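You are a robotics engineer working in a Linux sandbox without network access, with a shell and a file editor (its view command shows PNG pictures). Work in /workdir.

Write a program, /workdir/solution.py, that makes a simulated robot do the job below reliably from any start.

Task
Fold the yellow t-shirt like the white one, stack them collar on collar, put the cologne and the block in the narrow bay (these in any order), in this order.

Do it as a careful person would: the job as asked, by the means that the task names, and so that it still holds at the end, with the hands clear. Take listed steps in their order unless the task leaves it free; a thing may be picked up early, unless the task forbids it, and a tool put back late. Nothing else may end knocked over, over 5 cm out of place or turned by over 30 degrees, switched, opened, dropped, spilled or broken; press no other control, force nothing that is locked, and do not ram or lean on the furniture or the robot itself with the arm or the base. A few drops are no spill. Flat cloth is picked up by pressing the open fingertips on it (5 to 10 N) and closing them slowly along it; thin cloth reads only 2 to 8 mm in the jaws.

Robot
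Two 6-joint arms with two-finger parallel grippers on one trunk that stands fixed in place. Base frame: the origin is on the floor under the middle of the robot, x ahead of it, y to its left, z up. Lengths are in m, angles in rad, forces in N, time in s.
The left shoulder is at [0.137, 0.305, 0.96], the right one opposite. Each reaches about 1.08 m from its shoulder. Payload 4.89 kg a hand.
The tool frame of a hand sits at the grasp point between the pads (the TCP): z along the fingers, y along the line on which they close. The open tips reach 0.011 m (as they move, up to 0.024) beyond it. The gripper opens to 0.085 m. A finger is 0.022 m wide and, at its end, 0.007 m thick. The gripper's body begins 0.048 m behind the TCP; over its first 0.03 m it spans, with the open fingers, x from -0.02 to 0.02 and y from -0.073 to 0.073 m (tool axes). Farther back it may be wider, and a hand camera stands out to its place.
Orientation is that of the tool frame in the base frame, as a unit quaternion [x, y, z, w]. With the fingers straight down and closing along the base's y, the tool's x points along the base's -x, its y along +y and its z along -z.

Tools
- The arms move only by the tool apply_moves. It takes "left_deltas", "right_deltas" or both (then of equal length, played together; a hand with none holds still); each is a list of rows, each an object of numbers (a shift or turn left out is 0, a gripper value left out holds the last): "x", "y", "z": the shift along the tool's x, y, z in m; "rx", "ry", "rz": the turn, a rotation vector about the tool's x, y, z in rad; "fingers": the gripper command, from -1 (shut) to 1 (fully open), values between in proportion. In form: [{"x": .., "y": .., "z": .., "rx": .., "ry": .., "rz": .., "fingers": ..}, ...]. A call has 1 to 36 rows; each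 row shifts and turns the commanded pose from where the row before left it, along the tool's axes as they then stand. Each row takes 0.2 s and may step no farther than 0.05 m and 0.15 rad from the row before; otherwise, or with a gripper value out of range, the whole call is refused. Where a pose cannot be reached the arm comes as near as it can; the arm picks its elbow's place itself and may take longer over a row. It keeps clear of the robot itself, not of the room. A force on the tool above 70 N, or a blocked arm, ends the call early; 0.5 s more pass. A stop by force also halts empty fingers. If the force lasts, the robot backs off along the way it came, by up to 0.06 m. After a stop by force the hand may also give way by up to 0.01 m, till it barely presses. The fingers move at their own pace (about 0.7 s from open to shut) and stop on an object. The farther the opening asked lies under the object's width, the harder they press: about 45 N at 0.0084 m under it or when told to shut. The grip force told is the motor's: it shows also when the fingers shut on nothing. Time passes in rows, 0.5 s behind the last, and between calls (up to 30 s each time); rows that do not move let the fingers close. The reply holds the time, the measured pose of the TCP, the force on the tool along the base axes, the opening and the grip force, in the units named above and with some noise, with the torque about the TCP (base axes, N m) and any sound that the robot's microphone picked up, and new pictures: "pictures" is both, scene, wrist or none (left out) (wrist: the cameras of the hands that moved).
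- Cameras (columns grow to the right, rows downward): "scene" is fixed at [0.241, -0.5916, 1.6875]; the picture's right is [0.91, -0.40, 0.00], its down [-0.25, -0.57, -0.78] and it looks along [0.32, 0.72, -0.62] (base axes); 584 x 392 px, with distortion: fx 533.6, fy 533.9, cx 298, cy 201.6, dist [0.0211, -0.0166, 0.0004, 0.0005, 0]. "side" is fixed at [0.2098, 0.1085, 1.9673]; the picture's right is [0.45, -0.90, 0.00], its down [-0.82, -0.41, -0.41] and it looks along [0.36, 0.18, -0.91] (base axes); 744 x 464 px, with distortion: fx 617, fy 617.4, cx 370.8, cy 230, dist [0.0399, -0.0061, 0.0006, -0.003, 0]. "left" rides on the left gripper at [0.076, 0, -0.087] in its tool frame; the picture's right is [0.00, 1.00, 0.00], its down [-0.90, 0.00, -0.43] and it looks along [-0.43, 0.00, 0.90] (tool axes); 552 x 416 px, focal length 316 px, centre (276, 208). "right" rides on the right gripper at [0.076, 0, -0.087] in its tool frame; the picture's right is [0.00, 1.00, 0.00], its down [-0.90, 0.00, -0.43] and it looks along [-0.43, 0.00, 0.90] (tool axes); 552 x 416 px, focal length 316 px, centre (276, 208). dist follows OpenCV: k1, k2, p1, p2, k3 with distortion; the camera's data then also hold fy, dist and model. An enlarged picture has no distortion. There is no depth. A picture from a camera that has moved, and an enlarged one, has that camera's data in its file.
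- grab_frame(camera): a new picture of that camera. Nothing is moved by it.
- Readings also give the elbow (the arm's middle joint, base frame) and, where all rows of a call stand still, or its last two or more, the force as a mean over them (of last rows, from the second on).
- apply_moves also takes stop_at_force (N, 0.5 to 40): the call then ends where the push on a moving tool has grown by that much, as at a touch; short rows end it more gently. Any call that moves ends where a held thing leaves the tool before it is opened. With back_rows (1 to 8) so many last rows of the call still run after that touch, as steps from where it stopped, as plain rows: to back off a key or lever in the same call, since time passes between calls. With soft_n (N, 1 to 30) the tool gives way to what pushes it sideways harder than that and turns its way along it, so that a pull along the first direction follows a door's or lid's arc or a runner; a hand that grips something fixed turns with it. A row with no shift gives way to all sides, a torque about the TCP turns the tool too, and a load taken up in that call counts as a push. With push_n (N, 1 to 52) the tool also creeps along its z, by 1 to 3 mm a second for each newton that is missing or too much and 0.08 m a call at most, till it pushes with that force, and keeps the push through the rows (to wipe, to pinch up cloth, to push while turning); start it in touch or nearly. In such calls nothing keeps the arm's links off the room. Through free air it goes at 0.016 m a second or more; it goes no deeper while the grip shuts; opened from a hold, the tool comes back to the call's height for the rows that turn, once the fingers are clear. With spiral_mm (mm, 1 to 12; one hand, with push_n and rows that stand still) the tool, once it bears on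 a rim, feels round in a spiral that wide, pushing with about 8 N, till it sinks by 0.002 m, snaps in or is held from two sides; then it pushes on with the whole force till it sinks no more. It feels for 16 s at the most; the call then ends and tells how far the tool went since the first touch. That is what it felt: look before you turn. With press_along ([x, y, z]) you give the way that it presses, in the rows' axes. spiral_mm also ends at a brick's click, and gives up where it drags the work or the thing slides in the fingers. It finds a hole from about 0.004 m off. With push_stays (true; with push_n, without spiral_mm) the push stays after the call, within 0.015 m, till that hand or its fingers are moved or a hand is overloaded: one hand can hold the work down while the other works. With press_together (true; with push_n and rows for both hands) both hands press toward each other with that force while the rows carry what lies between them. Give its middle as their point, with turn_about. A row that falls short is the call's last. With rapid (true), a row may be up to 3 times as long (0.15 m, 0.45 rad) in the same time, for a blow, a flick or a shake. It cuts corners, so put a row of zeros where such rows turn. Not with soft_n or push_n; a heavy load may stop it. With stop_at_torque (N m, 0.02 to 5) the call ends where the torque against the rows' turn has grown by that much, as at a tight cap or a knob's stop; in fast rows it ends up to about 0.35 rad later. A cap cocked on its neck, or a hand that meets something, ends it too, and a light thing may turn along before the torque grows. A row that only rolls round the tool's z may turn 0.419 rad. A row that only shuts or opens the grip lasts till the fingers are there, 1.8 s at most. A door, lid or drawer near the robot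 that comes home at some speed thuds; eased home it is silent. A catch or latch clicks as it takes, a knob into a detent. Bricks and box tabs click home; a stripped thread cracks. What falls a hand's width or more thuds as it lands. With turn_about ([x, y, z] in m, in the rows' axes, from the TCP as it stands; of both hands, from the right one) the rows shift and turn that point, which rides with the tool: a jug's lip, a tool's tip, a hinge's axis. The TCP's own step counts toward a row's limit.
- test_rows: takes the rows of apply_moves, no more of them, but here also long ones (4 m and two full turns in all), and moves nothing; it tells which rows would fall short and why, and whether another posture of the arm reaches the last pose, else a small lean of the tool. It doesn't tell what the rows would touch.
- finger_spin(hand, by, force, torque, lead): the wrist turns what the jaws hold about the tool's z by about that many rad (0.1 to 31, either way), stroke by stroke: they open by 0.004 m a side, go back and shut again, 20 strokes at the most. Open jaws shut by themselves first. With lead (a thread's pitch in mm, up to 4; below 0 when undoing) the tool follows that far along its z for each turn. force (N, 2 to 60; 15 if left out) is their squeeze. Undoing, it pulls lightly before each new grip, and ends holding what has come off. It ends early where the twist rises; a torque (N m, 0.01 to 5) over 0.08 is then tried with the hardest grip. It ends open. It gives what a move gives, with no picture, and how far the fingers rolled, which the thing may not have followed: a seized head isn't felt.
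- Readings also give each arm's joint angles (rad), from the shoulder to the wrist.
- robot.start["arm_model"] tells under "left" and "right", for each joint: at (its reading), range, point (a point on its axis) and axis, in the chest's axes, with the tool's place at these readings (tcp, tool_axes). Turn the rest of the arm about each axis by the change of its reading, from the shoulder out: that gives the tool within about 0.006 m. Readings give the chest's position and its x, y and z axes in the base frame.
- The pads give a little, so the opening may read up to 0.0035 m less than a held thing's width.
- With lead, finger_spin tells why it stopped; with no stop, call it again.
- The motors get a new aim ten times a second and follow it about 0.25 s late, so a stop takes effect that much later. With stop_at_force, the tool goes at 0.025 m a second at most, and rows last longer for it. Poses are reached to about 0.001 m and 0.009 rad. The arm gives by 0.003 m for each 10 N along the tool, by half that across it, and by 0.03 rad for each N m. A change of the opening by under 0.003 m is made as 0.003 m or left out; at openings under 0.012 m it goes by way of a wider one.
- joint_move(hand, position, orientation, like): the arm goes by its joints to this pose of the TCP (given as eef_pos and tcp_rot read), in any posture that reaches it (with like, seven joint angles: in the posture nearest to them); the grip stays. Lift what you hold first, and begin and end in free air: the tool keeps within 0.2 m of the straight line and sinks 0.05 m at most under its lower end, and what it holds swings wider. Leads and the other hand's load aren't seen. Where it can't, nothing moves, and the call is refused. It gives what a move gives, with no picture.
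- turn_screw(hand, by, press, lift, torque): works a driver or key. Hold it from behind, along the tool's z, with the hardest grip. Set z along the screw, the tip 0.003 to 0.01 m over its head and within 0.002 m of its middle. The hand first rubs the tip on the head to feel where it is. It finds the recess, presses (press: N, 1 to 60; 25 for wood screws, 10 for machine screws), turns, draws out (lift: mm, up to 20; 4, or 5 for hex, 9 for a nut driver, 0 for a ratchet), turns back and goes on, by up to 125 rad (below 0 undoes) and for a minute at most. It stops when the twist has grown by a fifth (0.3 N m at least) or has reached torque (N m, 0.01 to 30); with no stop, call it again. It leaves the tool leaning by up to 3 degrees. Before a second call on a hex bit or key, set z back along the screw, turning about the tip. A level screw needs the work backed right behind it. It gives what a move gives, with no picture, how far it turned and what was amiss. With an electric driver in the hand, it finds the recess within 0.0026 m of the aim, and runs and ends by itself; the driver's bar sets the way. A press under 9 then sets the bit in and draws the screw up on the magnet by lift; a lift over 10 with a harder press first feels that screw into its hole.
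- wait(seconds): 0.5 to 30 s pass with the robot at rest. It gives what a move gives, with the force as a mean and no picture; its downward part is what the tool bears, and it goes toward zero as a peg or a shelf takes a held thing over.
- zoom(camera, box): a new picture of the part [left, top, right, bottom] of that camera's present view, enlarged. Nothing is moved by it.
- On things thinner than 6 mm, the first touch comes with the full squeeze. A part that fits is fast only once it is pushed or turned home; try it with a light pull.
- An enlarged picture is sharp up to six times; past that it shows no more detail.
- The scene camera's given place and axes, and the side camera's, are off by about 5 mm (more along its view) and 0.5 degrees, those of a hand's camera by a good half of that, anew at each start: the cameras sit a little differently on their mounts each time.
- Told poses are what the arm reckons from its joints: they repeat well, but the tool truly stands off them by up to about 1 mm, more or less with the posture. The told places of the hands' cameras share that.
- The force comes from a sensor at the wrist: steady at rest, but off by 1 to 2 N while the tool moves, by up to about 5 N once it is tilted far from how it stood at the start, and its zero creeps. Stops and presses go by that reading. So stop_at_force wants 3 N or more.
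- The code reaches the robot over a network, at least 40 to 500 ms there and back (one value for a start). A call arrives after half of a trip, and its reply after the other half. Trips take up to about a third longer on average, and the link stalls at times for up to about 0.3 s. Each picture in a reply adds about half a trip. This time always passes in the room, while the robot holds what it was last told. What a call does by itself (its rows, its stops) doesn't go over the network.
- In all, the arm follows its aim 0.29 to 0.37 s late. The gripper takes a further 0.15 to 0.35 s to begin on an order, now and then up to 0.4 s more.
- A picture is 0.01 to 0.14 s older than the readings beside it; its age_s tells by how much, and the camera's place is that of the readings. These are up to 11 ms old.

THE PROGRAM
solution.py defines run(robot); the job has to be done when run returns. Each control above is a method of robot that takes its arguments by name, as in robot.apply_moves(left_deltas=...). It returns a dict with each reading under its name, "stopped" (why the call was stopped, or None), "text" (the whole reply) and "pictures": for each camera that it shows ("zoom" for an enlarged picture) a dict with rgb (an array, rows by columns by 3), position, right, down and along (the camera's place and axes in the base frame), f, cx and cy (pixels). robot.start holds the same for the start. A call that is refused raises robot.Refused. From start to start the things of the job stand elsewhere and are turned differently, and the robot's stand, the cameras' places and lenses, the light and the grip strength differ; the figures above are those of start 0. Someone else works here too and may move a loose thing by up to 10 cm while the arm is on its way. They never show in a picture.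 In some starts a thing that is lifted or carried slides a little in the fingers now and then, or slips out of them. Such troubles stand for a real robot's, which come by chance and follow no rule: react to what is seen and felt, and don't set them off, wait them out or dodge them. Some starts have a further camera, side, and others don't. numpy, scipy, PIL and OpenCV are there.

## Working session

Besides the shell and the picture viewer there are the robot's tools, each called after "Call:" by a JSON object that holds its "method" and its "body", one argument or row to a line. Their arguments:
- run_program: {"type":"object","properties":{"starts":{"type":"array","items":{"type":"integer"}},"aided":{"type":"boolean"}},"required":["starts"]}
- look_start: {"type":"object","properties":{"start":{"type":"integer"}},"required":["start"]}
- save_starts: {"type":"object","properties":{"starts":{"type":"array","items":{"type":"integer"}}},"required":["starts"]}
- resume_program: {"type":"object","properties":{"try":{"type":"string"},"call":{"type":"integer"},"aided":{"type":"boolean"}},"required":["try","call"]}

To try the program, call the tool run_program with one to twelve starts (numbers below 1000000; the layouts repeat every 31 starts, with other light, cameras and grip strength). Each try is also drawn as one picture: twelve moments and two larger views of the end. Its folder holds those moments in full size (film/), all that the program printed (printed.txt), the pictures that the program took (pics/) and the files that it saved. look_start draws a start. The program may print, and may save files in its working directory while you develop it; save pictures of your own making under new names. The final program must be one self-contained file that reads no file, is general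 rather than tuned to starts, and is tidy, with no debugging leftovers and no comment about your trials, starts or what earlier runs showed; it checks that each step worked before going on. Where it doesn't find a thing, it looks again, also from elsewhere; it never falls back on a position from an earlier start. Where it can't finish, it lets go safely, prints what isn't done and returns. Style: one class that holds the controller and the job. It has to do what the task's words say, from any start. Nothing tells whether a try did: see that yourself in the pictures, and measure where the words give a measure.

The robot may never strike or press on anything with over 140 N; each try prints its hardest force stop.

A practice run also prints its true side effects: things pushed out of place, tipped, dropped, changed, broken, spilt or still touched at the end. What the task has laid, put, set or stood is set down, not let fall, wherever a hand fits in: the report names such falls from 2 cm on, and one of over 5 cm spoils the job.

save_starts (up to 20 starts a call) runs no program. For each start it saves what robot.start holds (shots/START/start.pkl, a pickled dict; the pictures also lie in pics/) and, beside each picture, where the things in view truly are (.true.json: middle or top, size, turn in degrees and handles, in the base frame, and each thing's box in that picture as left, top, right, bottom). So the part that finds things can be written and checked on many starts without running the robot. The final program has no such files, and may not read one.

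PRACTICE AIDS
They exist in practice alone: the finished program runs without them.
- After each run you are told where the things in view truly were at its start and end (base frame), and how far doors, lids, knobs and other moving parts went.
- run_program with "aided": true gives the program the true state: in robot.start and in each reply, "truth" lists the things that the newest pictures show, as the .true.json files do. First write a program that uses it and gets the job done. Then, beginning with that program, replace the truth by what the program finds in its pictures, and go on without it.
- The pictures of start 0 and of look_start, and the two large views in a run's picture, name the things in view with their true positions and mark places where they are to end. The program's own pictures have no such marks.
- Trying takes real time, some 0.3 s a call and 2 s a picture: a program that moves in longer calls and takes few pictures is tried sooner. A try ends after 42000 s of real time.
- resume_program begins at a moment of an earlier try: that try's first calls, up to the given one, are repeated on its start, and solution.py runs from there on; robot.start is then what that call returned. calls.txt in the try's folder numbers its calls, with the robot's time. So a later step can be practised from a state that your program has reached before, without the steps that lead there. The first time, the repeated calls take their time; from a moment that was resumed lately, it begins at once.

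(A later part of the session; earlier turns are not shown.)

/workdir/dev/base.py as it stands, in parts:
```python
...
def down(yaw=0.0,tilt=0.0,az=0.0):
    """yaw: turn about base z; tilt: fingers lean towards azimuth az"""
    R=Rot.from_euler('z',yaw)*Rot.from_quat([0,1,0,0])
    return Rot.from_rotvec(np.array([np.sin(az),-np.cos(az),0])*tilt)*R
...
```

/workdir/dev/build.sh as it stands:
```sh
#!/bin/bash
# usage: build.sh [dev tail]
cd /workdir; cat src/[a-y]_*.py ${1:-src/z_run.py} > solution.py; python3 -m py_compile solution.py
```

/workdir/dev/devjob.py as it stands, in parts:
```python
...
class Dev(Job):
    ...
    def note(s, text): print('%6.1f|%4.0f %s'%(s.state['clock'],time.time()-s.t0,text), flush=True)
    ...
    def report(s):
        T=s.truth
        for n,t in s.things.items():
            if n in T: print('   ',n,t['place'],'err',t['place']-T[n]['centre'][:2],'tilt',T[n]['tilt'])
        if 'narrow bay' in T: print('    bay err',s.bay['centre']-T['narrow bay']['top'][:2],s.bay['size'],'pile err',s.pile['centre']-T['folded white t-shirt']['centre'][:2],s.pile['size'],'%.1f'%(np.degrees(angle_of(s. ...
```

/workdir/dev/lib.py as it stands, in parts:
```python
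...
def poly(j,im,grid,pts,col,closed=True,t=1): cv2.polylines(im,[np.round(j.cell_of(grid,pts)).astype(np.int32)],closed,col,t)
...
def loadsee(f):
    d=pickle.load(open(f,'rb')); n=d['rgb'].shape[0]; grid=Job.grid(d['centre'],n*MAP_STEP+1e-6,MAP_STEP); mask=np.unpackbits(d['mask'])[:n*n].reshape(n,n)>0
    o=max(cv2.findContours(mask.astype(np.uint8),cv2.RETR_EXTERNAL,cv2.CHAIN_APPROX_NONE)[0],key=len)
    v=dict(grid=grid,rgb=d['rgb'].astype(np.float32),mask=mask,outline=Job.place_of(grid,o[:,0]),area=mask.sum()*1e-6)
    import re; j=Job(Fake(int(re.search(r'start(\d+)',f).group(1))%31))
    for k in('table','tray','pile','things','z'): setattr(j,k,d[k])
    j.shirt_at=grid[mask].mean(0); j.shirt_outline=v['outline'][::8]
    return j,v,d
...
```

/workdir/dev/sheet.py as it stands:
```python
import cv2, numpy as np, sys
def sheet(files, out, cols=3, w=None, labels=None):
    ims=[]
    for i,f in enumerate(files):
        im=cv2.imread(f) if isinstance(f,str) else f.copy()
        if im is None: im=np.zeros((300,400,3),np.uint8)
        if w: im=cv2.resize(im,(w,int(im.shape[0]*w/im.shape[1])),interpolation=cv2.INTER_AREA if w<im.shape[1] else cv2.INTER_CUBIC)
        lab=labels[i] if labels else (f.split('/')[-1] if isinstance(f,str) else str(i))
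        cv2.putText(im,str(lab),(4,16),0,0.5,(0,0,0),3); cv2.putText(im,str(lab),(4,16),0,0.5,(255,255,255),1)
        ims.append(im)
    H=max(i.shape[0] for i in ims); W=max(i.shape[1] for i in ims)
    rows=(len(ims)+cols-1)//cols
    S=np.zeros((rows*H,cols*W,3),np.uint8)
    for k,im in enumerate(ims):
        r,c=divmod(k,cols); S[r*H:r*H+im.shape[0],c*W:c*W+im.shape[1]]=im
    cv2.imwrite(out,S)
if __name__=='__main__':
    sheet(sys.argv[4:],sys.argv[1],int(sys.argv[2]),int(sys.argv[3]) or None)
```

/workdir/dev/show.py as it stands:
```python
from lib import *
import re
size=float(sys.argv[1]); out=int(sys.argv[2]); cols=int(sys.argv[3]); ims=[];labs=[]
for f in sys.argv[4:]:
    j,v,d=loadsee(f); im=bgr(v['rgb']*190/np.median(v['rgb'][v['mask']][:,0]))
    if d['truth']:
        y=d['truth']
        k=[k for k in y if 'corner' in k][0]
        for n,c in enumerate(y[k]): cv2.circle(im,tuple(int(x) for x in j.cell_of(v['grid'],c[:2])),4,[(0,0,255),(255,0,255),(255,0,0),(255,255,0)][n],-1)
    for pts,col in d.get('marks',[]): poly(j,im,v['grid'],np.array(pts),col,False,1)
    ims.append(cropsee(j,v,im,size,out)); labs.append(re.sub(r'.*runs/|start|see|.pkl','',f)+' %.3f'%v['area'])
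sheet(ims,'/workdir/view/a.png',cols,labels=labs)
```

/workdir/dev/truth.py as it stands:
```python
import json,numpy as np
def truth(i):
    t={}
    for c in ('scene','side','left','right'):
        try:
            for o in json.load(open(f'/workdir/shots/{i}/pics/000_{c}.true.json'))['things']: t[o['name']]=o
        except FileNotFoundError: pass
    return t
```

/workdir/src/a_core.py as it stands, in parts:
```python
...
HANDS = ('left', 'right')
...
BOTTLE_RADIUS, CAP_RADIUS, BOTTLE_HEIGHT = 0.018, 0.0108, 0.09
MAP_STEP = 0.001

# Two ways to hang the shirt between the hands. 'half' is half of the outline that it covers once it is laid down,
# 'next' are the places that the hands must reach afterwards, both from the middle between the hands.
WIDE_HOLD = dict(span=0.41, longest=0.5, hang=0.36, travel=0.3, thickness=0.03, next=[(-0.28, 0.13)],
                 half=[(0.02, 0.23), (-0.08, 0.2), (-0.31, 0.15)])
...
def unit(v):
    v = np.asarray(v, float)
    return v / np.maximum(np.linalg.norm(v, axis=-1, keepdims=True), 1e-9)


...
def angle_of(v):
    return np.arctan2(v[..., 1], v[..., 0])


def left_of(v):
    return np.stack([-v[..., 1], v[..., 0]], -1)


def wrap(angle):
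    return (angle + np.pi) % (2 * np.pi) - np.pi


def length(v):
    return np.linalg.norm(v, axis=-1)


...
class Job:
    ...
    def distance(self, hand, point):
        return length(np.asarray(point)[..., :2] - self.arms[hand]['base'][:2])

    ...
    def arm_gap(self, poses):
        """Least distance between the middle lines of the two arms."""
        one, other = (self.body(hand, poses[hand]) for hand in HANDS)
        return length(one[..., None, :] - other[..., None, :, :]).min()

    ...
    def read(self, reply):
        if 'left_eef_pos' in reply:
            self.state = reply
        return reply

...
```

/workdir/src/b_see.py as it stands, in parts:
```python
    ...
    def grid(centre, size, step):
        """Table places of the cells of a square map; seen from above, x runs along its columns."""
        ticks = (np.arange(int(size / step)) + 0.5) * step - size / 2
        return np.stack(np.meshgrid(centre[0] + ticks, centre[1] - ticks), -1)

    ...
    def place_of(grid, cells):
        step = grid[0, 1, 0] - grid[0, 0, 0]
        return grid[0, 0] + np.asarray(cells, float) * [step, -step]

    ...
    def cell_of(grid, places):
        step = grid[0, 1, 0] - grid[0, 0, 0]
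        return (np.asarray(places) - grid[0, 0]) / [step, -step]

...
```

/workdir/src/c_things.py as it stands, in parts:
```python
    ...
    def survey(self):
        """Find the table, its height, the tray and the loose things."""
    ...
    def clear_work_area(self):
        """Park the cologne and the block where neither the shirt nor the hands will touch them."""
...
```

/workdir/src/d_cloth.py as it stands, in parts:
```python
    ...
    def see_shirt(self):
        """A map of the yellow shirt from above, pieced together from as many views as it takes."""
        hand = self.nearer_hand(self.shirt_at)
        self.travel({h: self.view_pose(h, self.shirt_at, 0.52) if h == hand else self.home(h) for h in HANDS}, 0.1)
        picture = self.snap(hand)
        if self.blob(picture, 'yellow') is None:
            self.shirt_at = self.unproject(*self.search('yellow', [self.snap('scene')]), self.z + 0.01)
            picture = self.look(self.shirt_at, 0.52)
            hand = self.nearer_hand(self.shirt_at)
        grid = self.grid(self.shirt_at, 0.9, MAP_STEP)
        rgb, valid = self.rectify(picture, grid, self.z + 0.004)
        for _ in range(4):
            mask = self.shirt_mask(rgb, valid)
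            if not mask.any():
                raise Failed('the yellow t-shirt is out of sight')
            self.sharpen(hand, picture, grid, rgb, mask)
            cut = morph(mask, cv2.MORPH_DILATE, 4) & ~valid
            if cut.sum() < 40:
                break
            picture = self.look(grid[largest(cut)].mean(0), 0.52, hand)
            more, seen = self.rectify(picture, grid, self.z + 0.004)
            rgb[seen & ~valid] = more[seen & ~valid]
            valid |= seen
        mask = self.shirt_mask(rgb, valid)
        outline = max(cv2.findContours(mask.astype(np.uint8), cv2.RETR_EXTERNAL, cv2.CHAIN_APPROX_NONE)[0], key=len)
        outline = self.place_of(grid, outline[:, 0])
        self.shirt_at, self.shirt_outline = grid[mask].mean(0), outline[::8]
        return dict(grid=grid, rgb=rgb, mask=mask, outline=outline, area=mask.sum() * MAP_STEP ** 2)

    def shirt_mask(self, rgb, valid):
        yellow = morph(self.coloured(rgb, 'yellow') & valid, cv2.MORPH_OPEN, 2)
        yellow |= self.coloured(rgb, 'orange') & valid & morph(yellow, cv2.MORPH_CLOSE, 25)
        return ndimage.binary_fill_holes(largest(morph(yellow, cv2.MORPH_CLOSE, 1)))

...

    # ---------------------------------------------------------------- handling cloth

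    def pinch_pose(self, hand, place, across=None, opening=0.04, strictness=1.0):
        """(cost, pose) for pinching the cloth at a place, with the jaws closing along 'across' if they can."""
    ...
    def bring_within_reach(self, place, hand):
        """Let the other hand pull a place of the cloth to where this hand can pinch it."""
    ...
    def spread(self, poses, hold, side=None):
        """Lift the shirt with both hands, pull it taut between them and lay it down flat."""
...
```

View /workdir/view/a.png

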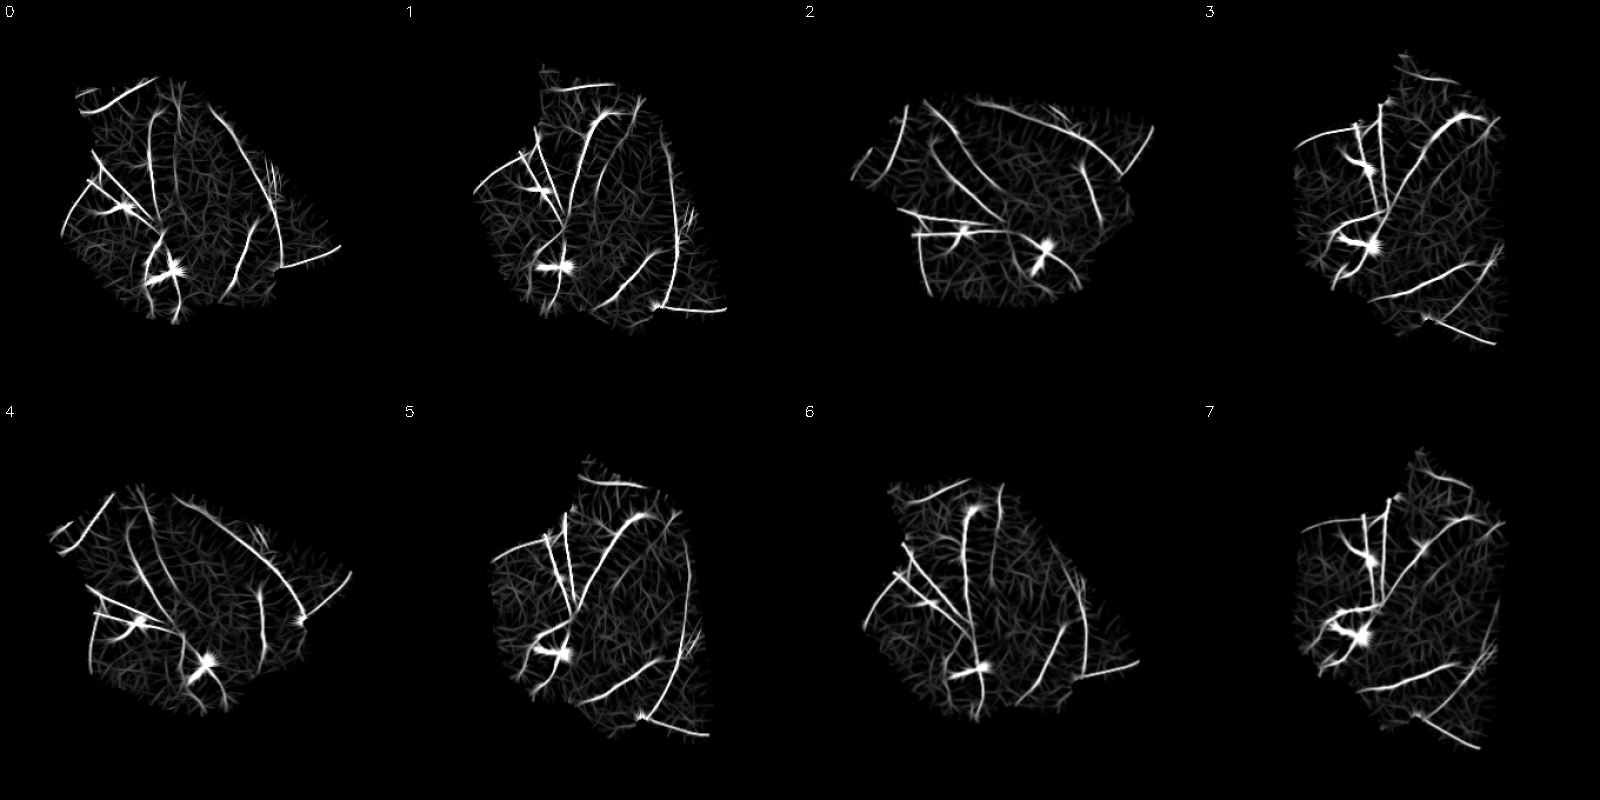

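```bash
cd /workdir; python3 - <<'E'
s=open('src/d_cloth.py').read()
s=s.replace('''        mask = self.shirt_mask(rgb, valid)
        outline = max(cv2.findContours(mask.astype(np.uint8), cv2.RETR_EXTERNAL, cv2.CHAIN_APPROX_NONE)[0], key=len)
        outline = self.place_of(grid, outline[:, 0])
        self.shirt_at, self.shirt_outline = grid[mask].mean(0), outline[::8]
        return dict(grid=grid, rgb=rgb, mask=mask, outline=outline, area=mask.sum() * MAP_STEP ** 2)
''','''        view = self.describe(grid, rgb, self.shirt_mask(rgb, valid))
        self.shirt_at, self.shirt_outline = grid[view['mask']].mean(0), view['outline'][::4]
        return view

    def describe(self, grid, rgb, mask):
        """The map with the shirt's outline (anticlockwise, a point every 2 mm) and its stitched edges."""
        rim = max(cv2.findContours(mask.astype(np.uint8), cv2.RETR_EXTERNAL, cv2.CHAIN_APPROX_NONE)[0], key=len)
        rim = ndimage.gaussian_filter1d(self.place_of(grid, rim[:, 0]), 2, axis=0, mode='wrap')
        if (left_of(rim) * np.roll(rim, -1, 0)).sum() < 0:
            rim = rim[::-1]
        run = np.concatenate([[0], np.cumsum(length(np.diff(rim, axis=0)))])
        outline = np.stack([np.interp(np.arange(0, run[-1], 0.002), run, rim[:, k]) for k in (0, 1)], -1)
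        inward = left_of(unit(np.roll(outline, -5, 0) - np.roll(outline, 5, 0)))
        light = np.log(np.maximum(rgb[..., :2].sum(-1), 0) + 8)
        depths = np.arange(0.002, 0.0215, 0.001)
        places = (outline[:, None, None] + depths[:, None, None] * inward[:, None, None]
                  + np.linspace(-0.006, 0.006, 7)[:, None] * left_of(inward)[:, None, None])
        profile = self.sample(grid, light, places).mean(-1)
        groove = np.minimum(profile[:, :-6], profile[:, 6:]) - profile[:, 3:-3]
        groove = ndimage.maximum_filter1d(groove, 3, axis=1)
        stitch = ndimage.median_filter(groove, (11, 1), mode='wrap').max(1)
        return dict(grid=grid, rgb=rgb, mask=mask, outline=outline, inward=inward, stitch=stitch,
                    area=mask.sum() * MAP_STEP ** 2)

    def sample(self, grid, image, places):
        cells = self.cell_of(grid, places)
        return ndimage.map_coordinates(image, [cells[..., 1], cells[..., 0]], order=1, mode='nearest')

    @staticmethod
    def stitched_edges(view, shortest=0.025):
        """Index ranges of the outline along which a row of stitches runs: cuffs and hem."""
        on = ndimage.minimum_filter1d(ndimage.maximum_filter1d(view['stitch'] > STITCH, 7, mode='wrap'), 7, mode='wrap')
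        order = np.roll(np.arange(len(on)), -on.argmin())
        labels, count = ndimage.label(on[order])
        runs = [order[labels == label] for label in range(1, count + 1)]
        return [run for run in runs if len(run) * 0.002 >= shortest]
''')
open('src/d_cloth.py','w').write(s)
s=open('src/a_core.py').read()
s=s.replace("MAP_STEP = 0.001\n","MAP_STEP = 0.001\nSTITCH = 0.035                   # how much darker a row of stitches is than the cloth beside it\n")
open('src/a_core.py','w').write(s)
s=open('dev/lib.py').read()
s=s.replace("    j.shirt_at=grid[mask]","    v=j.describe(grid,v['rgb'],mask); j.shirt_at=grid[mask]")
open('dev/lib.py','w').write(s)
s=open('dev/show.py').read()
s=s.replace("k=[k for k in y if 'corner' in k][0]","k='own_corners'").replace("    for pts,col in","    for r in j.stitched_edges(v): poly(j,im,v['grid'],v['outline'][r]-0.003*v['inward'][r],(0,200,0),False,2); cv2.putText(im,'%d'%(1000*np.median(v['stitch'][r])),tuple(int(x) for x in j.cell_of(v['grid'],(v['outline'][r]-0.015*v['inward'][r]).mean(0))),0,0.45,(0,90,0))\n    for pts,col in")
open('dev/show.py','w').write(s)
E
cd dev; python3 show.py 0.34 400 4 ../runs/007_start{0,4,13,19,20,26,29,30}/see01.pkl
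```

```text
(no output)
```

View /workdir/view/a.png

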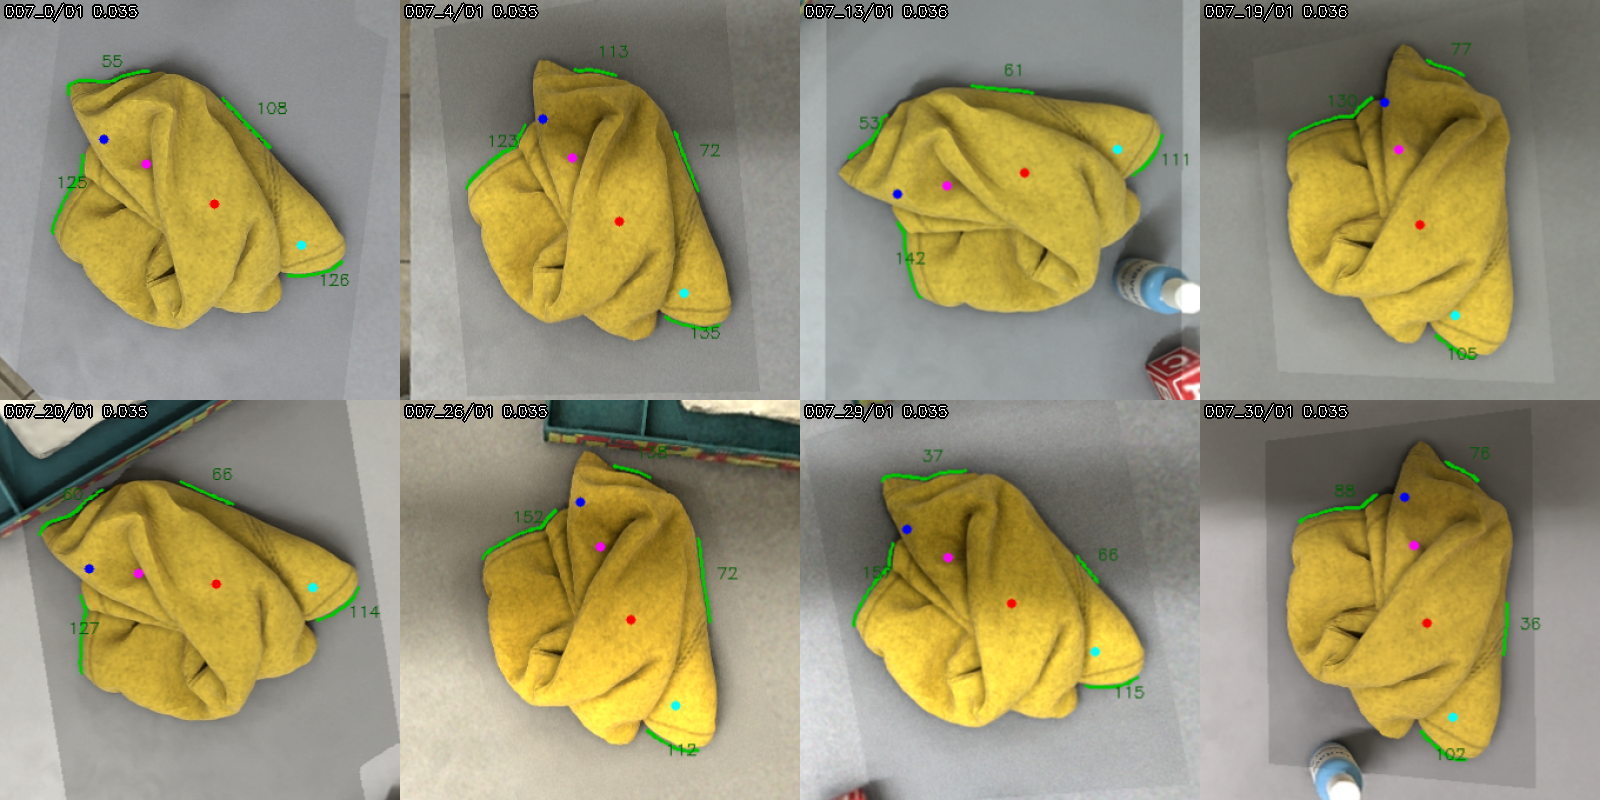

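```bash
cd /workdir; python3 - <<'E'
s=open('src/d_cloth.py').read()
s=s.replace('''    # ---------------------------------------------------------------- handling cloth
''','''    @staticmethod
    def corners(view):
        """The outline's convex corners, each with the way into the cloth and the stitching that leads up to it."""
        outline, count = view['outline'], len(view['outline'])
        back, ahead = (unit(np.roll(outline, shift, 0) - outline) for shift in (12, -12))
        turn = wrap(angle_of(ahead) - angle_of(-back))
        found = []
        for i in np.flatnonzero((turn == ndimage.maximum_filter1d(turn, 21, mode='wrap')) & (turn > 0.65)):
            sides = [np.median(view['stitch'][(i + sign * np.arange(4, 20)) % count]) for sign in (-1, 1)]
            found.append(dict(index=i, point=outline[i], inward=unit(back[i] + ahead[i]), turn=turn[i],
                              stitch=max(sides), edge=(back[i], ahead[i])[int(sides[1] > sides[0])]))
        return found

    # ---------------------------------------------------------------- handling cloth
''')
open('src/d_cloth.py','w').write(s)
s=open('dev/show.py').read()
s=s.replace("    for pts,col in","    for c in j.corners(v): q=tuple(int(x) for x in j.cell_of(v['grid'],c['point'])); cv2.circle(im,q,3,(0,0,0),-1); cv2.putText(im,'%d'%(1000*c['stitch']),(q[0]+4,q[1]),0,0.5,(0,0,200))\n    for pts,col in").replace("; cv2.putText(im,'%d'%(1000*np.median(v['stitch'][r])),tuple(int(x) for x in j.cell_of(v['grid'],(v['outline'][r]-0.015*v['inward'][r]).mean(0))),0,0.45,(0,90,0))","")
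open('dev/show.py','w').write(s)
E
cat > src/e_open.py <<'E'

    # ---------------------------------------------------------------- opening the shirt out

    def share_out(self, places, directions, opening=0.04, strictness=0.3):
        """Which hand takes which of two places: (place for each hand, pose for each hand or None if out of reach)."""
        plans = []
        for order in ((0, 1), (1, 0)):
            mine = {hand: places[i] for hand, i in zip(HANDS, order)}
            grips = {hand: self.pinch_pose(hand, places[i], directions[i], opening, strictness) for hand, i in zip(HANDS, order)}
            cost = sum(min(grips[hand][0], 3 + 10 * max(self.distance(hand, mine[hand]) - 1.0, 0)) for hand in HANDS)
            cost -= 1.5 * unit(mine['left'] - mine['right']) @ unit(self.arms['left']['base'] - self.arms['right']['base'])[:2]
            plans.append((cost, mine, {hand: pose if np.isfinite(c) else None for hand, (c, pose) in grips.items()}))
        return min(plans, key=lambda plan: plan[0])[1:]

    def hang_by(self, places, directions, hold, side=None):
        """Spread the shirt from two places, or first bring one of them within reach; true if it was spread."""
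        mine, poses = self.share_out(places, directions)
        for hand in HANDS:
            if poses[hand] is None:
                self.bring_within_reach(mine[hand], hand)
                return False
        return self.spread(poses, hold, side)

    def shake_out(self, view):
        """Hang the shirt by two far-apart corners, stitched ones if they show, and lay it down."""
        corners = self.corners(view)
        pair = max(((a, b) for i, a in enumerate(corners) for b in corners[:i]),
                   key=lambda pair: length(pair[0]['point'] - pair[1]['point']) + sum(min(c['stitch'], 0.08) for c in pair))
        self.note('hanging the shirt by two corners')
        return self.hang_by([c['point'] + 0.022 * c['inward'] for c in pair], [c['edge'] for c in pair], WIDE_HOLD)
E
cd dev; cat > t_c.py <<'E'
from lib import *
for f in sys.argv[1:]:
    j,v,d=loadsee(f); C=j.corners(v)
    pair = max(((a, b) for i, a in enumerate(C) for b in C[:i]),key=lambda pair: length(pair[0]['point'] - pair[1]['point']) + sum(min(c['stitch'], 0.08) for c in pair))
    mine,poses=j.share_out([c['point'] + 0.022 * c['inward'] for c in pair], [c['edge'] for c in pair])
    print(f[-18:-10],[int(c['stitch']*1000) for c in C],[int(c['stitch']*1000) for c in pair],mine['left'],mine['right'],[None if p is None else p[3:6] for p in poses.values()], '%.2f'%j.arm_gap(poses) if all(p is not None for p in poses.values()) else '')
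E
python3 t_c.py ../runs/007_start{0,4,13,19,20,26,29,30}/see01.pkl; cat > e5.py <<'E'
def run(robot):
    j=Dev(robot); j.survey(); j.see_shirt(); j.clear_work_area()
    for k in range(4):
        if j.shake_out(j.see_shirt()): break
    j.see_shirt(); j.report()
E
cd ..; cat dev/devjob.py dev/e5.py > dev/tail.py; dev/build.sh dev/tail.py
```

```text
7_start0 [36, 126, 24, 14, 131] [131, 126] [0.871 0.3  ] [0.671 0.312] [array([-0.82, -0.  ,  0.  ]), array([-0.06 ,  0.25 , -0.015])] 0.14
7_start4 [21, 133, 16, 18, 150] [150, 133] [ 0.647 -0.344] [ 0.826 -0.432] [array([-0.839,  0.134, -0.149]), array([-1.148, -0.   ,  0.   ])] 0.16
_start13 [28, 150, 9, 8, 113] [113, 150] [0.96  0.466] [0.797 0.347] [array([-0.171, -0.   ,  0.   ]), None] 
_start19 [38, 133, 15, 114, 16] [114, 133] [ 0.789 -0.313] [ 0.931 -0.459] [array([-0.899,  0.311, -0.391]), array([ 1.393, -0.   , -0.   ])] 0.24
_start20 [60, 127, 20, 15, 123] [123, 60] [0.767 0.529] [0.544 0.564] [array([-0.406, -0.   ,  0.   ]), None] 
_start26 [22, 169, 11, 18, 122] [122, 169] [ 0.67  -0.171] [ 0.824 -0.3  ] [array([-0.833, -0.   ,  0.   ]), array([ 1.574,  0.   , -0.   ])] 0.14
_start29 [35, 158, 21, 127] [127, 158] [ 0.738 -0.289] [ 0.937 -0.317] [array([-0.633,  0.202, -0.148]), array([-0.944, -0.   ,  0.   ])] 0.16
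_start30 [22, 91, 25, 16, 110] [110, 91] [ 0.783 -0.357] [ 0.907 -0.518] [None, array([ 1.312, -0.   , -0.   ])] 
```

```bash
cd /workdir; sed -i "s/+ sum(min(c\['stitch'\], 0.08) for c in pair))/+ sum(3 * min(c['stitch'], 0.085) for c in pair))/" src/e_open.py; dev/build.sh dev/tail.py
```

```text
(no output)
```

Call:
{"method": "run_program", "body": {
  "starts": [0,2,4,11,13,19,20,30],
  "aided": true
}}

```text
start 0: the program ran to its end; ended at 118 s after 51 calls; force stops 0; side effects: none; picture: runs/008_start0/film.png
truly, at the start (base frame, m): yellow t-shirt middle [0.765, 0.331, 0.766], its own corners (two of the hem, then the upper outer ends) [[0.784, 0.334, 0.741], [0.726, 0.368, 0.741], [0.69, 0.389, 0.745], [0.858, 0.299, 0.741]], the middle of its top edge [0.709, 0.432, 0.741], 24% lying open; cologne middle [0.957, 0.074, 0.785], turned 121.0 degrees; narrow bay top [0.488, 0.579, 0.744], turned 61.0 degrees; block middle [0.83, 0.054, 0.76], turned 76.0 degrees; teal gift tray middle [0.555, 0.702, 0.757], turned -29.0 degrees; folded white t-shirt middle [0.573, 0.735, 0.754], turned -29.0 degrees; toy car middle [0.615, -0.629, 0.831], turned -126.0 degrees; box lid middle [0.459, -0.785, 0.897], turned -135.0 degrees; ball of jute twine middle [0.771, -0.474, 0.837], turned -117.0 degrees; gift box middle [0.459, -0.785, 0.848], turned -135.0 degrees
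truly, at the end (base frame, m): yellow t-shirt middle [0.763, 0.438, 0.75], its own corners (two of the hem, then the upper outer ends) [[0.699, 0.375, 0.751], [0.598, 0.334, 0.753], [0.798, 0.219, 0.742], [0.881, 0.574, 0.751]], the middle of its top edge [0.922, 0.449, 0.742], 54% lying open; cologne middle [0.91, -0.037, 0.785], turned 112.0 degrees; narrow bay top [0.488, 0.579, 0.744], turned 61.0 degrees; block middle [0.811, 0.804, 0.76], turned 121.0 degrees; toy car middle [0.615, -0.629, 0.831], turned -126.0 degrees; ball of jute twine middle [0.771, -0.474, 0.837], turned -117.0 degrees; gift box middle [0.459, -0.785, 0.848], turned -135.0 degrees
  13.1|  12 the table is 0.740 m high
  24.2|  27   see01 area 0.0351 (0.24, 0.813)
  24.2|  27 parking the cologne
  45.4|  47 parking the block
  73.0|  74   see02 area 0.0351 (0.24, 0.813)
  73.0|  74 hanging the shirt by two corners
  93.8| 544   pinch left [ 0.872  0.3    0.745 -0.815  0.001 -0.009] w0.0040 F3.7 right [ 0.672  0.314  0.744 -0.054  0.255 -0.011] w0.0045 F3.4
  97.2| 629   off by 0.026 right at [0.91  0.284 1.1   0.744 0.648 0.55  0.   ]
 102.2| 746 the shirt hangs 0.37 m wide
 106.3| 838   off by 0.063 left at [ 0.863  0.601  0.754 -0.128 -0.202 -0.147  0.   ]
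 106.3| 838   off by 0.077 right at [0.561 0.381 0.754 0.639 0.202 0.147 0.   ]
 109.8| 871   off by 0.081 left at [ 0.879  0.578  0.904 -0.127 -0.156 -0.141  0.045]
 109.8| 871   off by 0.095 right at [0.583 0.349 0.913 0.64  0.201 0.145 0.045]
 117.4| 880   see03 area 0.0799 (0.54, 0.787)
    cologne [ 0.908 -0.036] err [-0.002  0.001] tilt 0
    block [0.809 0.803] err [-0.002 -0.001] tilt 0
    bay err [-0.004  0.001] [0.239 0.076] pile err [-0.005 -0.002] [0.218 0.179] 0.9 table [0.178 0.623] [1.2  0.62]

start 2: the program ran to its end; ended at 121 s after 50 calls; force stops 1, the hardest at 70 N; side effects: none; picture: runs/008_start2/film.png
truly, at the start (base frame, m): yellow t-shirt middle [0.8, -0.295, 0.766], its own corners (two of the hem, then the upper outer ends) [[0.816, -0.284, 0.741], [0.749, -0.28, 0.741], [0.707, -0.278, 0.745], [0.898, -0.281, 0.741]], the middle of its top edge [0.704, -0.231, 0.741], 24% lying open; cologne middle [0.903, -0.535, 0.785], turned -105.0 degrees; narrow bay top [0.58, -0.099, 0.744], turned 64.0 degrees; block middle [1.014, -0.369, 0.76], turned 32.0 degrees; folded white t-shirt middle [0.659, 0.06, 0.754], turned -26.0 degrees; teal gift tray middle [0.642, 0.026, 0.757], turned -26.0 degrees
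truly, at the end (base frame, m): yellow t-shirt middle [0.801, -0.34, 0.748], its own corners (two of the hem, then the upper outer ends) [[0.754, -0.273, 0.742], [0.63, -0.212, 0.748], [0.903, -0.117, 0.747], [0.878, -0.531, 0.753]], the middle of its top edge [0.974, -0.364, 0.742], 65% lying open; cologne middle [0.987, -0.69, 0.785], turned -112.0 degrees; narrow bay top [0.58, -0.099, 0.744], turned 64.0 degrees; block middle [0.788, 0.252, 0.76], turned 44.0 degrees
      STOP stopped in row 11 (right hand): the force on the tool passed its limit at 70 N (the readings are from after the stop); the commanded pose is now the m
  16.9|  17 the table is 0.740 m high
  24.7|  27   see01 area 0.0352 (0.24, 0.813)
  24.7|  28 parking the cologne
  47.0|  49 parking the block
  76.5|  77   see02 area 0.0352 (0.24, 0.813)
  76.5|  77 hanging the shirt by two corners
  93.9| 435   pinch left [ 0.728 -0.358  0.746 -0.339  0.528 -0.183] w0.0036 F0.5 right [ 0.911 -0.28   0.744 -0.429  0.    -0.008] w0.0056 F4.4
 103.7| 723   off by 0.041 left at [ 0.842 -0.099  1.098 -1.484  0.998 -0.744  0.   ]
 103.7| 723   off by 0.075 right at [ 1.21  -0.435  1.097 -1.569  0.804  0.266  0.   ]
 103.7| 723 the shirt hangs 0.37 m wide
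 120.2| 909   see03 area 0.0971 (0.65, 0.786)
    cologne [ 0.986 -0.69 ] err [-0.001 -0.   ] tilt 0
    block [0.787 0.25 ] err [-0.001 -0.002] tilt 0
    bay err [-0.001 -0.002] [0.236 0.075] pile err [-0.005 -0.006] [0.214 0.178] -0.3 table [ 0.254 -0.023] [1.18  0.615]

start 4: the program ran to its end; ended at 82 s after 36 calls; force stops 0; side effects: none; picture: runs/008_start4/film.png
truly, at the start (base frame, m): yellow t-shirt middle [0.735, -0.361, 0.766], its own corners (two of the hem, then the upper outer ends) [[0.753, -0.366, 0.741], [0.713, -0.312, 0.741], [0.688, -0.279, 0.745], [0.808, -0.427, 0.741]], the middle of its top edge [0.722, -0.247, 0.741], 24% lying open; cologne middle [0.953, -0.48, 0.785], turned 9.0 degrees; narrow bay top [0.639, 0.096, 0.744], turned -4.0 degrees; block middle [0.678, -0.736, 0.76], turned -150.0 degrees; teal gift tray middle [0.779, 0.087, 0.757], turned -94.0 degrees; folded white t-shirt middle [0.817, 0.085, 0.754], turned -94.0 degrees
truly, at the end (base frame, m): yellow t-shirt middle [0.761, -0.281, 0.749], its own corners (two of the hem, then the upper outer ends) [[0.764, -0.205, 0.742], [0.664, -0.094, 0.742], [0.937, -0.135, 0.741], [0.757, -0.498, 0.752]], the middle of its top edge [0.899, -0.39, 0.742], 61% lying open; cologne middle [0.984, -0.687, 0.785], turned -5.0 degrees; narrow bay top [0.639, 0.096, 0.744], turned -4.0 degrees; block middle [0.678, -0.736, 0.76], turned -150.0 degrees
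  12.8|  13 the table is 0.741 m high
  19.8|  23   see01 area 0.0344 (0.24, 0.813)
  19.8|  23 parking the cologne
  43.9|  48   see02 area 0.0344 (0.24, 0.813)
  43.9|  48 hanging the shirt by two corners
  60.0| 430   pinch left [ 0.652 -0.344  0.744 -0.852  0.135 -0.158] w0.0036 F3.8 right [ 0.825 -0.432  0.745 -1.22  -0.001 -0.002] w0.0044 F5.3
  63.4| 538   off by 0.073 left at [ 0.977 -0.253  1.101 -1.656  0.561 -0.593  0.   ]
  63.4| 538   off by 0.031 right at [ 1.032 -0.423  1.101 -2.02   0.523  0.236  0.   ]
  69.0| 684 the shirt hangs 0.39 m wide
  81.1| 840   see03 area 0.0896 (0.61, 0.784)
    cologne [ 0.986 -0.688] err [ 0.002 -0.001] tilt 0
    block [ 0.681 -0.732] err [0.003 0.004] tilt 0
    bay err [-0.004  0.001] [0.238 0.076] pile err [-0.009  0.   ] [0.218 0.178] 2.2 table [0.566 0.264] [1.19  0.615]

start 11: the program ran to its end; ended at 100 s after 38 calls; force stops 0; side effects: none; picture: runs/008_start11/film.png
truly, at the start (base frame, m): yellow t-shirt middle [0.842, -0.241, 0.766], its own corners (two of the hem, then the upper outer ends) [[0.861, -0.239, 0.741], [0.806, -0.201, 0.741], [0.771, -0.178, 0.745], [0.933, -0.279, 0.741]], the middle of its top edge [0.793, -0.137, 0.741], 24% lying open; cologne middle [0.953, -0.435, 0.785], turned 93.0 degrees; narrow bay top [0.584, -0.085, 0.744], turned 55.0 degrees; block middle [1.069, -0.543, 0.76], turned -117.0 degrees; teal gift tray middle [0.664, 0.03, 0.757], turned -35.0 degrees; folded white t-shirt middle [0.685, 0.061, 0.754], turned -35.0 degrees
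truly, at the end (base frame, m): yellow t-shirt middle [0.845, -0.277, 0.756], its own corners (two of the hem, then the upper outer ends) [[0.771, -0.197, 0.742], [0.721, -0.218, 0.742], [0.913, -0.092, 0.742], [0.865, -0.428, 0.75]], the middle of its top edge [0.973, -0.287, 0.748], 43% lying open; cologne middle [0.829, 0.294, 0.785], turned 140.0 degrees; narrow bay top [0.584, -0.085, 0.744], turned 55.0 degrees; block middle [1.069, -0.543, 0.76], turned -117.0 degrees
  14.6|  13 the table is 0.741 m high
  25.1|  25   see01 area 0.0356 (0.24, 0.813)
  25.1|  28 parking the cologne
  60.3|  61   see02 area 0.0356 (0.24, 0.813)
  60.3|  61 hanging the shirt by two corners
  77.3| 407   pinch left [ 0.744 -0.256  0.744 -0.465  0.18  -0.09 ] w0.0040 F2.6 right [ 0.946 -0.279  0.745 -0.871 -0.001 -0.002] w0.0047 F5.4
  83.7| 577   off by 0.119 left at [ 0.867 -0.039  1.099 -1.08   0.954 -0.636  0.   ]
  83.7| 577   off by 0.140 right at [ 1.24  -0.375  1.097 -1.486  1.003  0.339  0.   ]
  83.7| 577 the shirt hangs 0.23 m wide
  98.8| 791   see03 area 0.0639 (0.43, 0.79)
    cologne [0.826 0.291] err [-0.003 -0.003] tilt 0
    block [ 1.066 -0.542] err [-0.003  0.001] tilt 0
    bay err [-0.001  0.002] [0.236 0.074] pile err [-0.001 -0.003] [0.216 0.176] 1.0 table [0.321 0.061] [1.19  0.615]

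start 13: the program ran to its end; ended at 120 s after 54 calls; force stops 0; side effects: none; picture: runs/008_start13/film.png
truly, at the start (base frame, m): yellow t-shirt middle [0.855, 0.421, 0.766], its own corners (two of the hem, then the upper outer ends) [[0.868, 0.435, 0.741], [0.802, 0.424, 0.741], [0.76, 0.417, 0.745], [0.947, 0.455, 0.741]], the middle of its top edge [0.748, 0.462, 0.741], 24% lying open; cologne middle [0.963, 0.342, 0.785], turned -113.0 degrees; narrow bay top [0.444, 0.519, 0.744], turned 42.0 degrees; block middle [0.998, 0.259, 0.76], turned -63.0 degrees; teal gift tray middle [0.547, 0.613, 0.757], turned -48.0 degrees; folded white t-shirt middle [0.575, 0.639, 0.754], turned -48.0 degrees
truly, at the end (base frame, m): yellow t-shirt middle [0.801, 0.379, 0.75], its own corners (two of the hem, then the upper outer ends) [[1.02, 0.399, 0.743], [0.872, 0.216, 0.741], [0.708, 0.238, 0.741], [0.853, 0.575, 0.741]], the middle of its top edge [0.653, 0.427, 0.742], 67% lying open; cologne middle [0.683, 0.83, 0.785], turned -49.0 degrees; narrow bay top [0.444, 0.519, 0.744], turned 42.0 degrees; block middle [0.804, 0.811, 0.76], turned 33.0 degrees; toy car middle [0.65, -0.594, 0.831], turned -126.0 degrees; box lid middle [0.495, -0.75, 0.897], turned -135.0 degrees; gift box middle [0.495, -0.75, 0.848], turned -135.0 degrees; ball of jute twine middle [0.806, -0.439, 0.837], turned -117.0 degrees
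  13.4|  13 the table is 0.740 m high
  19.0|  21   see01 area 0.0357 (0.24, 0.813)
  19.0|  21 parking the block
  42.5|  45 parking the cologne
  68.5|  71   see02 area 0.0356 (0.24, 0.813)
  68.5|  71 hanging the shirt by two corners
  68.5|  71 pulling the shirt within reach of the right hand
  78.4| 311   pinch left [ 0.798  0.349  0.743 -0.128  0.001  0.01 ] w0.0040 F4.5
  86.3| 464   see03 area 0.0376 (0.26, 0.809)
  86.3| 464 hanging the shirt by two corners
 101.9| 718   pinch left [ 0.923  0.397  0.745  0.022  0.006 -0.004] w0.0044 F3.8 right [ 0.694  0.39   0.75   1.583 -0.011  0.649] w0.0040 F2.2
 105.3| 808   off by 0.031 right at [0.918 0.286 1.1   2.287 0.649 0.548 0.   ]
 107.6| 848 the shirt hangs 0.27 m wide
 119.7| 948   see04 area 0.1002 (0.67, 0.778)
    cologne [0.683 0.829] err [-0.    -0.001] tilt 0
    block [0.802 0.809] err [-0.002 -0.002] tilt 0
    bay err [-0.003  0.001] [0.24  0.076] pile err [-0.004 -0.001] [0.219 0.179] 2.2 table [0.211 0.669] [1.195 0.62 ]

start 19: the program ran to its end; ended at 99 s after 46 calls; force stops 0; side effects: none; picture: runs/008_start19/film.png
truly, at the start (base frame, m): yellow t-shirt middle [0.865, -0.361, 0.766], its own corners (two of the hem, then the upper outer ends) [[0.88, -0.372, 0.741], [0.862, -0.308, 0.741], [0.85, -0.268, 0.745], [0.91, -0.449, 0.741]], the middle of its top edge [0.894, -0.25, 0.741], 24% lying open; cologne middle [0.962, -0.608, 0.785], turned 130.0 degrees; narrow bay top [0.783, 0.067, 0.744], turned -13.0 degrees; block middle [0.855, -0.606, 0.76], turned -168.0 degrees
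truly, at the end (base frame, m): yellow t-shirt middle [0.744, -0.249, 0.748], its own corners (two of the hem, then the upper outer ends) [[0.773, -0.175, 0.742], [0.721, -0.05, 0.742], [0.96, -0.168, 0.741], [0.665, -0.462, 0.753]], the middle of its top edge [0.843, -0.398, 0.742], 62% lying open; cologne middle [0.957, -0.745, 0.785], turned 117.0 degrees; narrow bay top [0.783, 0.067, 0.744], turned -13.0 degrees; block middle [0.839, -0.725, 0.76], turned 157.0 degrees
  13.6|  12 the table is 0.740 m high
  21.6|  21   see01 area 0.0354 (0.24, 0.813)
  21.6|  21 parking the cologne
  40.9|  39 parking the block
  62.9|  61   see02 area 0.0354 (0.24, 0.813)
  62.9|  61 hanging the shirt by two corners
  77.8| 361   pinch left [ 0.786 -0.315  0.748 -0.904  0.306 -0.398] w0.0043 F2.0 right [ 0.931 -0.46   0.745 -1.485  0.005 -0.007] w0.0031 F3.6
  86.3| 564 the shirt hangs 0.39 m wide
  98.4| 697   see03 area 0.0924 (0.62, 0.782)
    cologne [ 0.962 -0.747] err [ 0.005 -0.002] tilt 0
    block [ 0.842 -0.726] err [ 0.003 -0.001] tilt 0
    bay err [0.001 0.002] [0.237 0.075] pile err [-0.005  0.001] [0.217 0.177] 1.7 table [0.62  0.267] [1.2   0.615]

start 20: the program ran to its end; ended at 119 s after 48 calls; force stops 0; side effects: none; picture: runs/008_start20/film.png
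truly, at the start (base frame, m): yellow t-shirt middle [0.654, 0.516, 0.766], its own corners (two of the hem, then the upper outer ends) [[0.67, 0.526, 0.741], [0.604, 0.535, 0.741], [0.562, 0.539, 0.745], [0.752, 0.523, 0.741]], the middle of its top edge [0.562, 0.586, 0.741], 24% lying open; cologne middle [0.767, 0.151, 0.785], turned -81.0 degrees; narrow bay top [0.413, 0.664, 0.744], turned 31.0 degrees; block middle [0.832, 0.315, 0.76], turned 174.0 degrees; teal gift tray middle [0.533, 0.736, 0.757], turned -59.0 degrees; folded white t-shirt middle [0.565, 0.755, 0.754], turned -59.0 degrees
truly, at the end (base frame, m): yellow t-shirt middle [0.734, 0.427, 0.753], its own corners (two of the hem, then the upper outer ends) [[0.665, 0.396, 0.747], [0.531, 0.335, 0.746], [0.76, 0.271, 0.741], [0.887, 0.532, 0.757]], the middle of its top edge [0.87, 0.508, 0.742], 41% lying open; cologne middle [0.921, -0.014, 0.785], turned -100.0 degrees; narrow bay top [0.413, 0.664, 0.744], turned 31.0 degrees; block middle [0.74, 0.867, 0.76], turned -150.0 degrees; toy car middle [0.544, -0.559, 0.831], turned -126.0 degrees; box lid middle [0.389, -0.714, 0.897], turned -135.0 degrees; ball of jute twine middle [0.7, -0.403, 0.837], turned -117.0 degrees; gift box middle [0.389, -0.714, 0.848], turned -135.0 degrees
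  14.7|  15 the table is 0.739 m high
  26.9|  31   see01 area 0.0349 (0.24, 0.813)
  26.9|  32 parking the cologne
  51.0|  54 parking the block
  80.2|  84   see02 area 0.0348 (0.24, 0.813)
  80.2|  84 hanging the shirt by two corners
  98.1| 472   pinch left [ 0.766  0.529  0.743 -0.352 -0.002 -0.01 ] w0.0049 F4.7 right [0.579 0.46  0.747 0.419 0.541 0.246] w0.0040 F3.9
 106.6| 690 the shirt hangs 0.35 m wide
 110.1| 781   off by 0.188 left at [ 0.802  0.642  0.753 -0.073 -0.202 -0.147  0.   ]
 110.1| 781   off by 0.193 right at [0.518 0.435 0.753 0.699 0.202 0.147 0.   ]
 113.1| 816   off by 0.079 left at [ 0.866  0.554  0.999 -0.075 -0.204 -0.147  0.045]
 113.1| 816   off by 0.096 right at [0.586 0.344 1.001 0.702 0.21  0.15  0.045]
 117.9| 822   see03 area 0.0602 (0.41, 0.793)
    cologne [ 0.92  -0.014] err [-0.001 -0.   ] tilt 0
    block [0.74  0.867] err [0. 0.] tilt 0
    bay err [0.001 0.001] [0.242 0.076] pile err [-0.002 -0.   ] [0.218 0.178] 0.5 table [0.106 0.691] [1.2  0.62]

start 30: the program ran to its end; ended at 129 s after 54 calls; force stops 0; side effects: none; picture: runs/008_start30/film.png
truly, at the start (base frame, m): yellow t-shirt middle [0.861, -0.414, 0.766], its own corners (two of the hem, then the upper outer ends) [[0.875, -0.426, 0.741], [0.864, -0.36, 0.741], [0.856, -0.319, 0.745], [0.897, -0.506, 0.741]], the middle of its top edge [0.901, -0.306, 0.741], 24% lying open; cologne middle [0.795, -0.545, 0.785], turned -137.0 degrees; narrow bay top [0.709, -0.029, 0.744], turned 0.0 degrees; block middle [0.71, -0.708, 0.76], turned 12.0 degrees; teal gift tray middle [0.849, -0.029, 0.757], turned -90.0 degrees
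truly, at the end (base frame, m): yellow t-shirt middle [0.744, -0.354, 0.757], its own corners (two of the hem, then the upper outer ends) [[0.844, -0.282, 0.742], [0.684, -0.242, 0.749], [0.662, -0.228, 0.75], [0.742, -0.538, 0.745]], the middle of its top edge [0.837, -0.346, 0.743], 32% lying open; cologne middle [0.769, -0.84, 0.785], turned -166.0 degrees; narrow bay top [0.709, -0.029, 0.744], turned 0.0 degrees; block middle [0.671, -0.78, 0.76], turned -30.0 degrees
  14.2|  14 the table is 0.740 m high
  22.9|  26   see01 area 0.0351 (0.24, 0.813)
  22.9|  26 parking the block
  45.9|  47 parking the cologne
  71.8|  73   see02 area 0.0351 (0.24, 0.813)
  71.8|  73 hanging the shirt by two corners
  71.8|  73 pulling the shirt within reach of the left hand
  82.2| 296   pinch right [ 0.781 -0.359  0.745  0.13   0.002 -0.002] w0.0048 F3.7
  90.2| 448   see03 area 0.0365 (0.25, 0.809)
  90.2| 448 hanging the shirt by two corners
 105.2| 670   pinch left [ 0.779 -0.283  0.746 -0.804  0.244 -0.254] w0.0060 F3.5 right [ 0.843 -0.467  0.743  0.497  0.002  0.   ] w0.0056 F4.0
 114.0| 899   off by 0.081 left at [ 0.767 -0.167  1.098  0.239  0.856 -0.485  0.   ]
 114.0| 899   off by 0.115 right at [ 1.256 -0.271  1.097  1.531  0.886  0.242  0.   ]
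 114.0| 899 the shirt hangs 0.29 m wide
 127.6|1026   see04 area 0.0463 (0.32, 0.803)
    cologne [ 0.769 -0.84 ] err [-0.  0.] tilt 0
    block [ 0.669 -0.779] err [-0.002  0.001] tilt 0
    bay err [-0.003 -0.   ] [0.237 0.075] pile err [-0.009  0.   ] [0.216 0.178] 0.0 table [0.612 0.221] [1.2   0.625]
```

```bash
cd /workdir/dev; python3 show.py 0.6 420 4 ../runs/008_start{0,2,4,11}/see03.pkl ../runs/008_start13/see04.pkl ../runs/008_start{19,20}/see03.pkl ../runs/008_start30/see04.pkl; grep -n STOP ../runs/008_start2/printed.txt | cut -c1-100; head -12 ../runs/008_start2/calls.txt
```

```text
1:      STOP stopped in row 11 (right hand): the force on the tool passed its limit at 70 N (the rea
1 3.3 s apply_moves
2 3.5 s grab_frame
3 7.3 s apply_moves
4 7.6 s grab_frame
5 8.0 s grab_frame
6 12.2 s apply_moves
7 15.6 s apply_moves
8 16.9 s apply_moves
9 21.2 s apply_moves
10 21.5 s grab_frame
11 24.7 s apply_moves
12 25.0 s grab_frame
```

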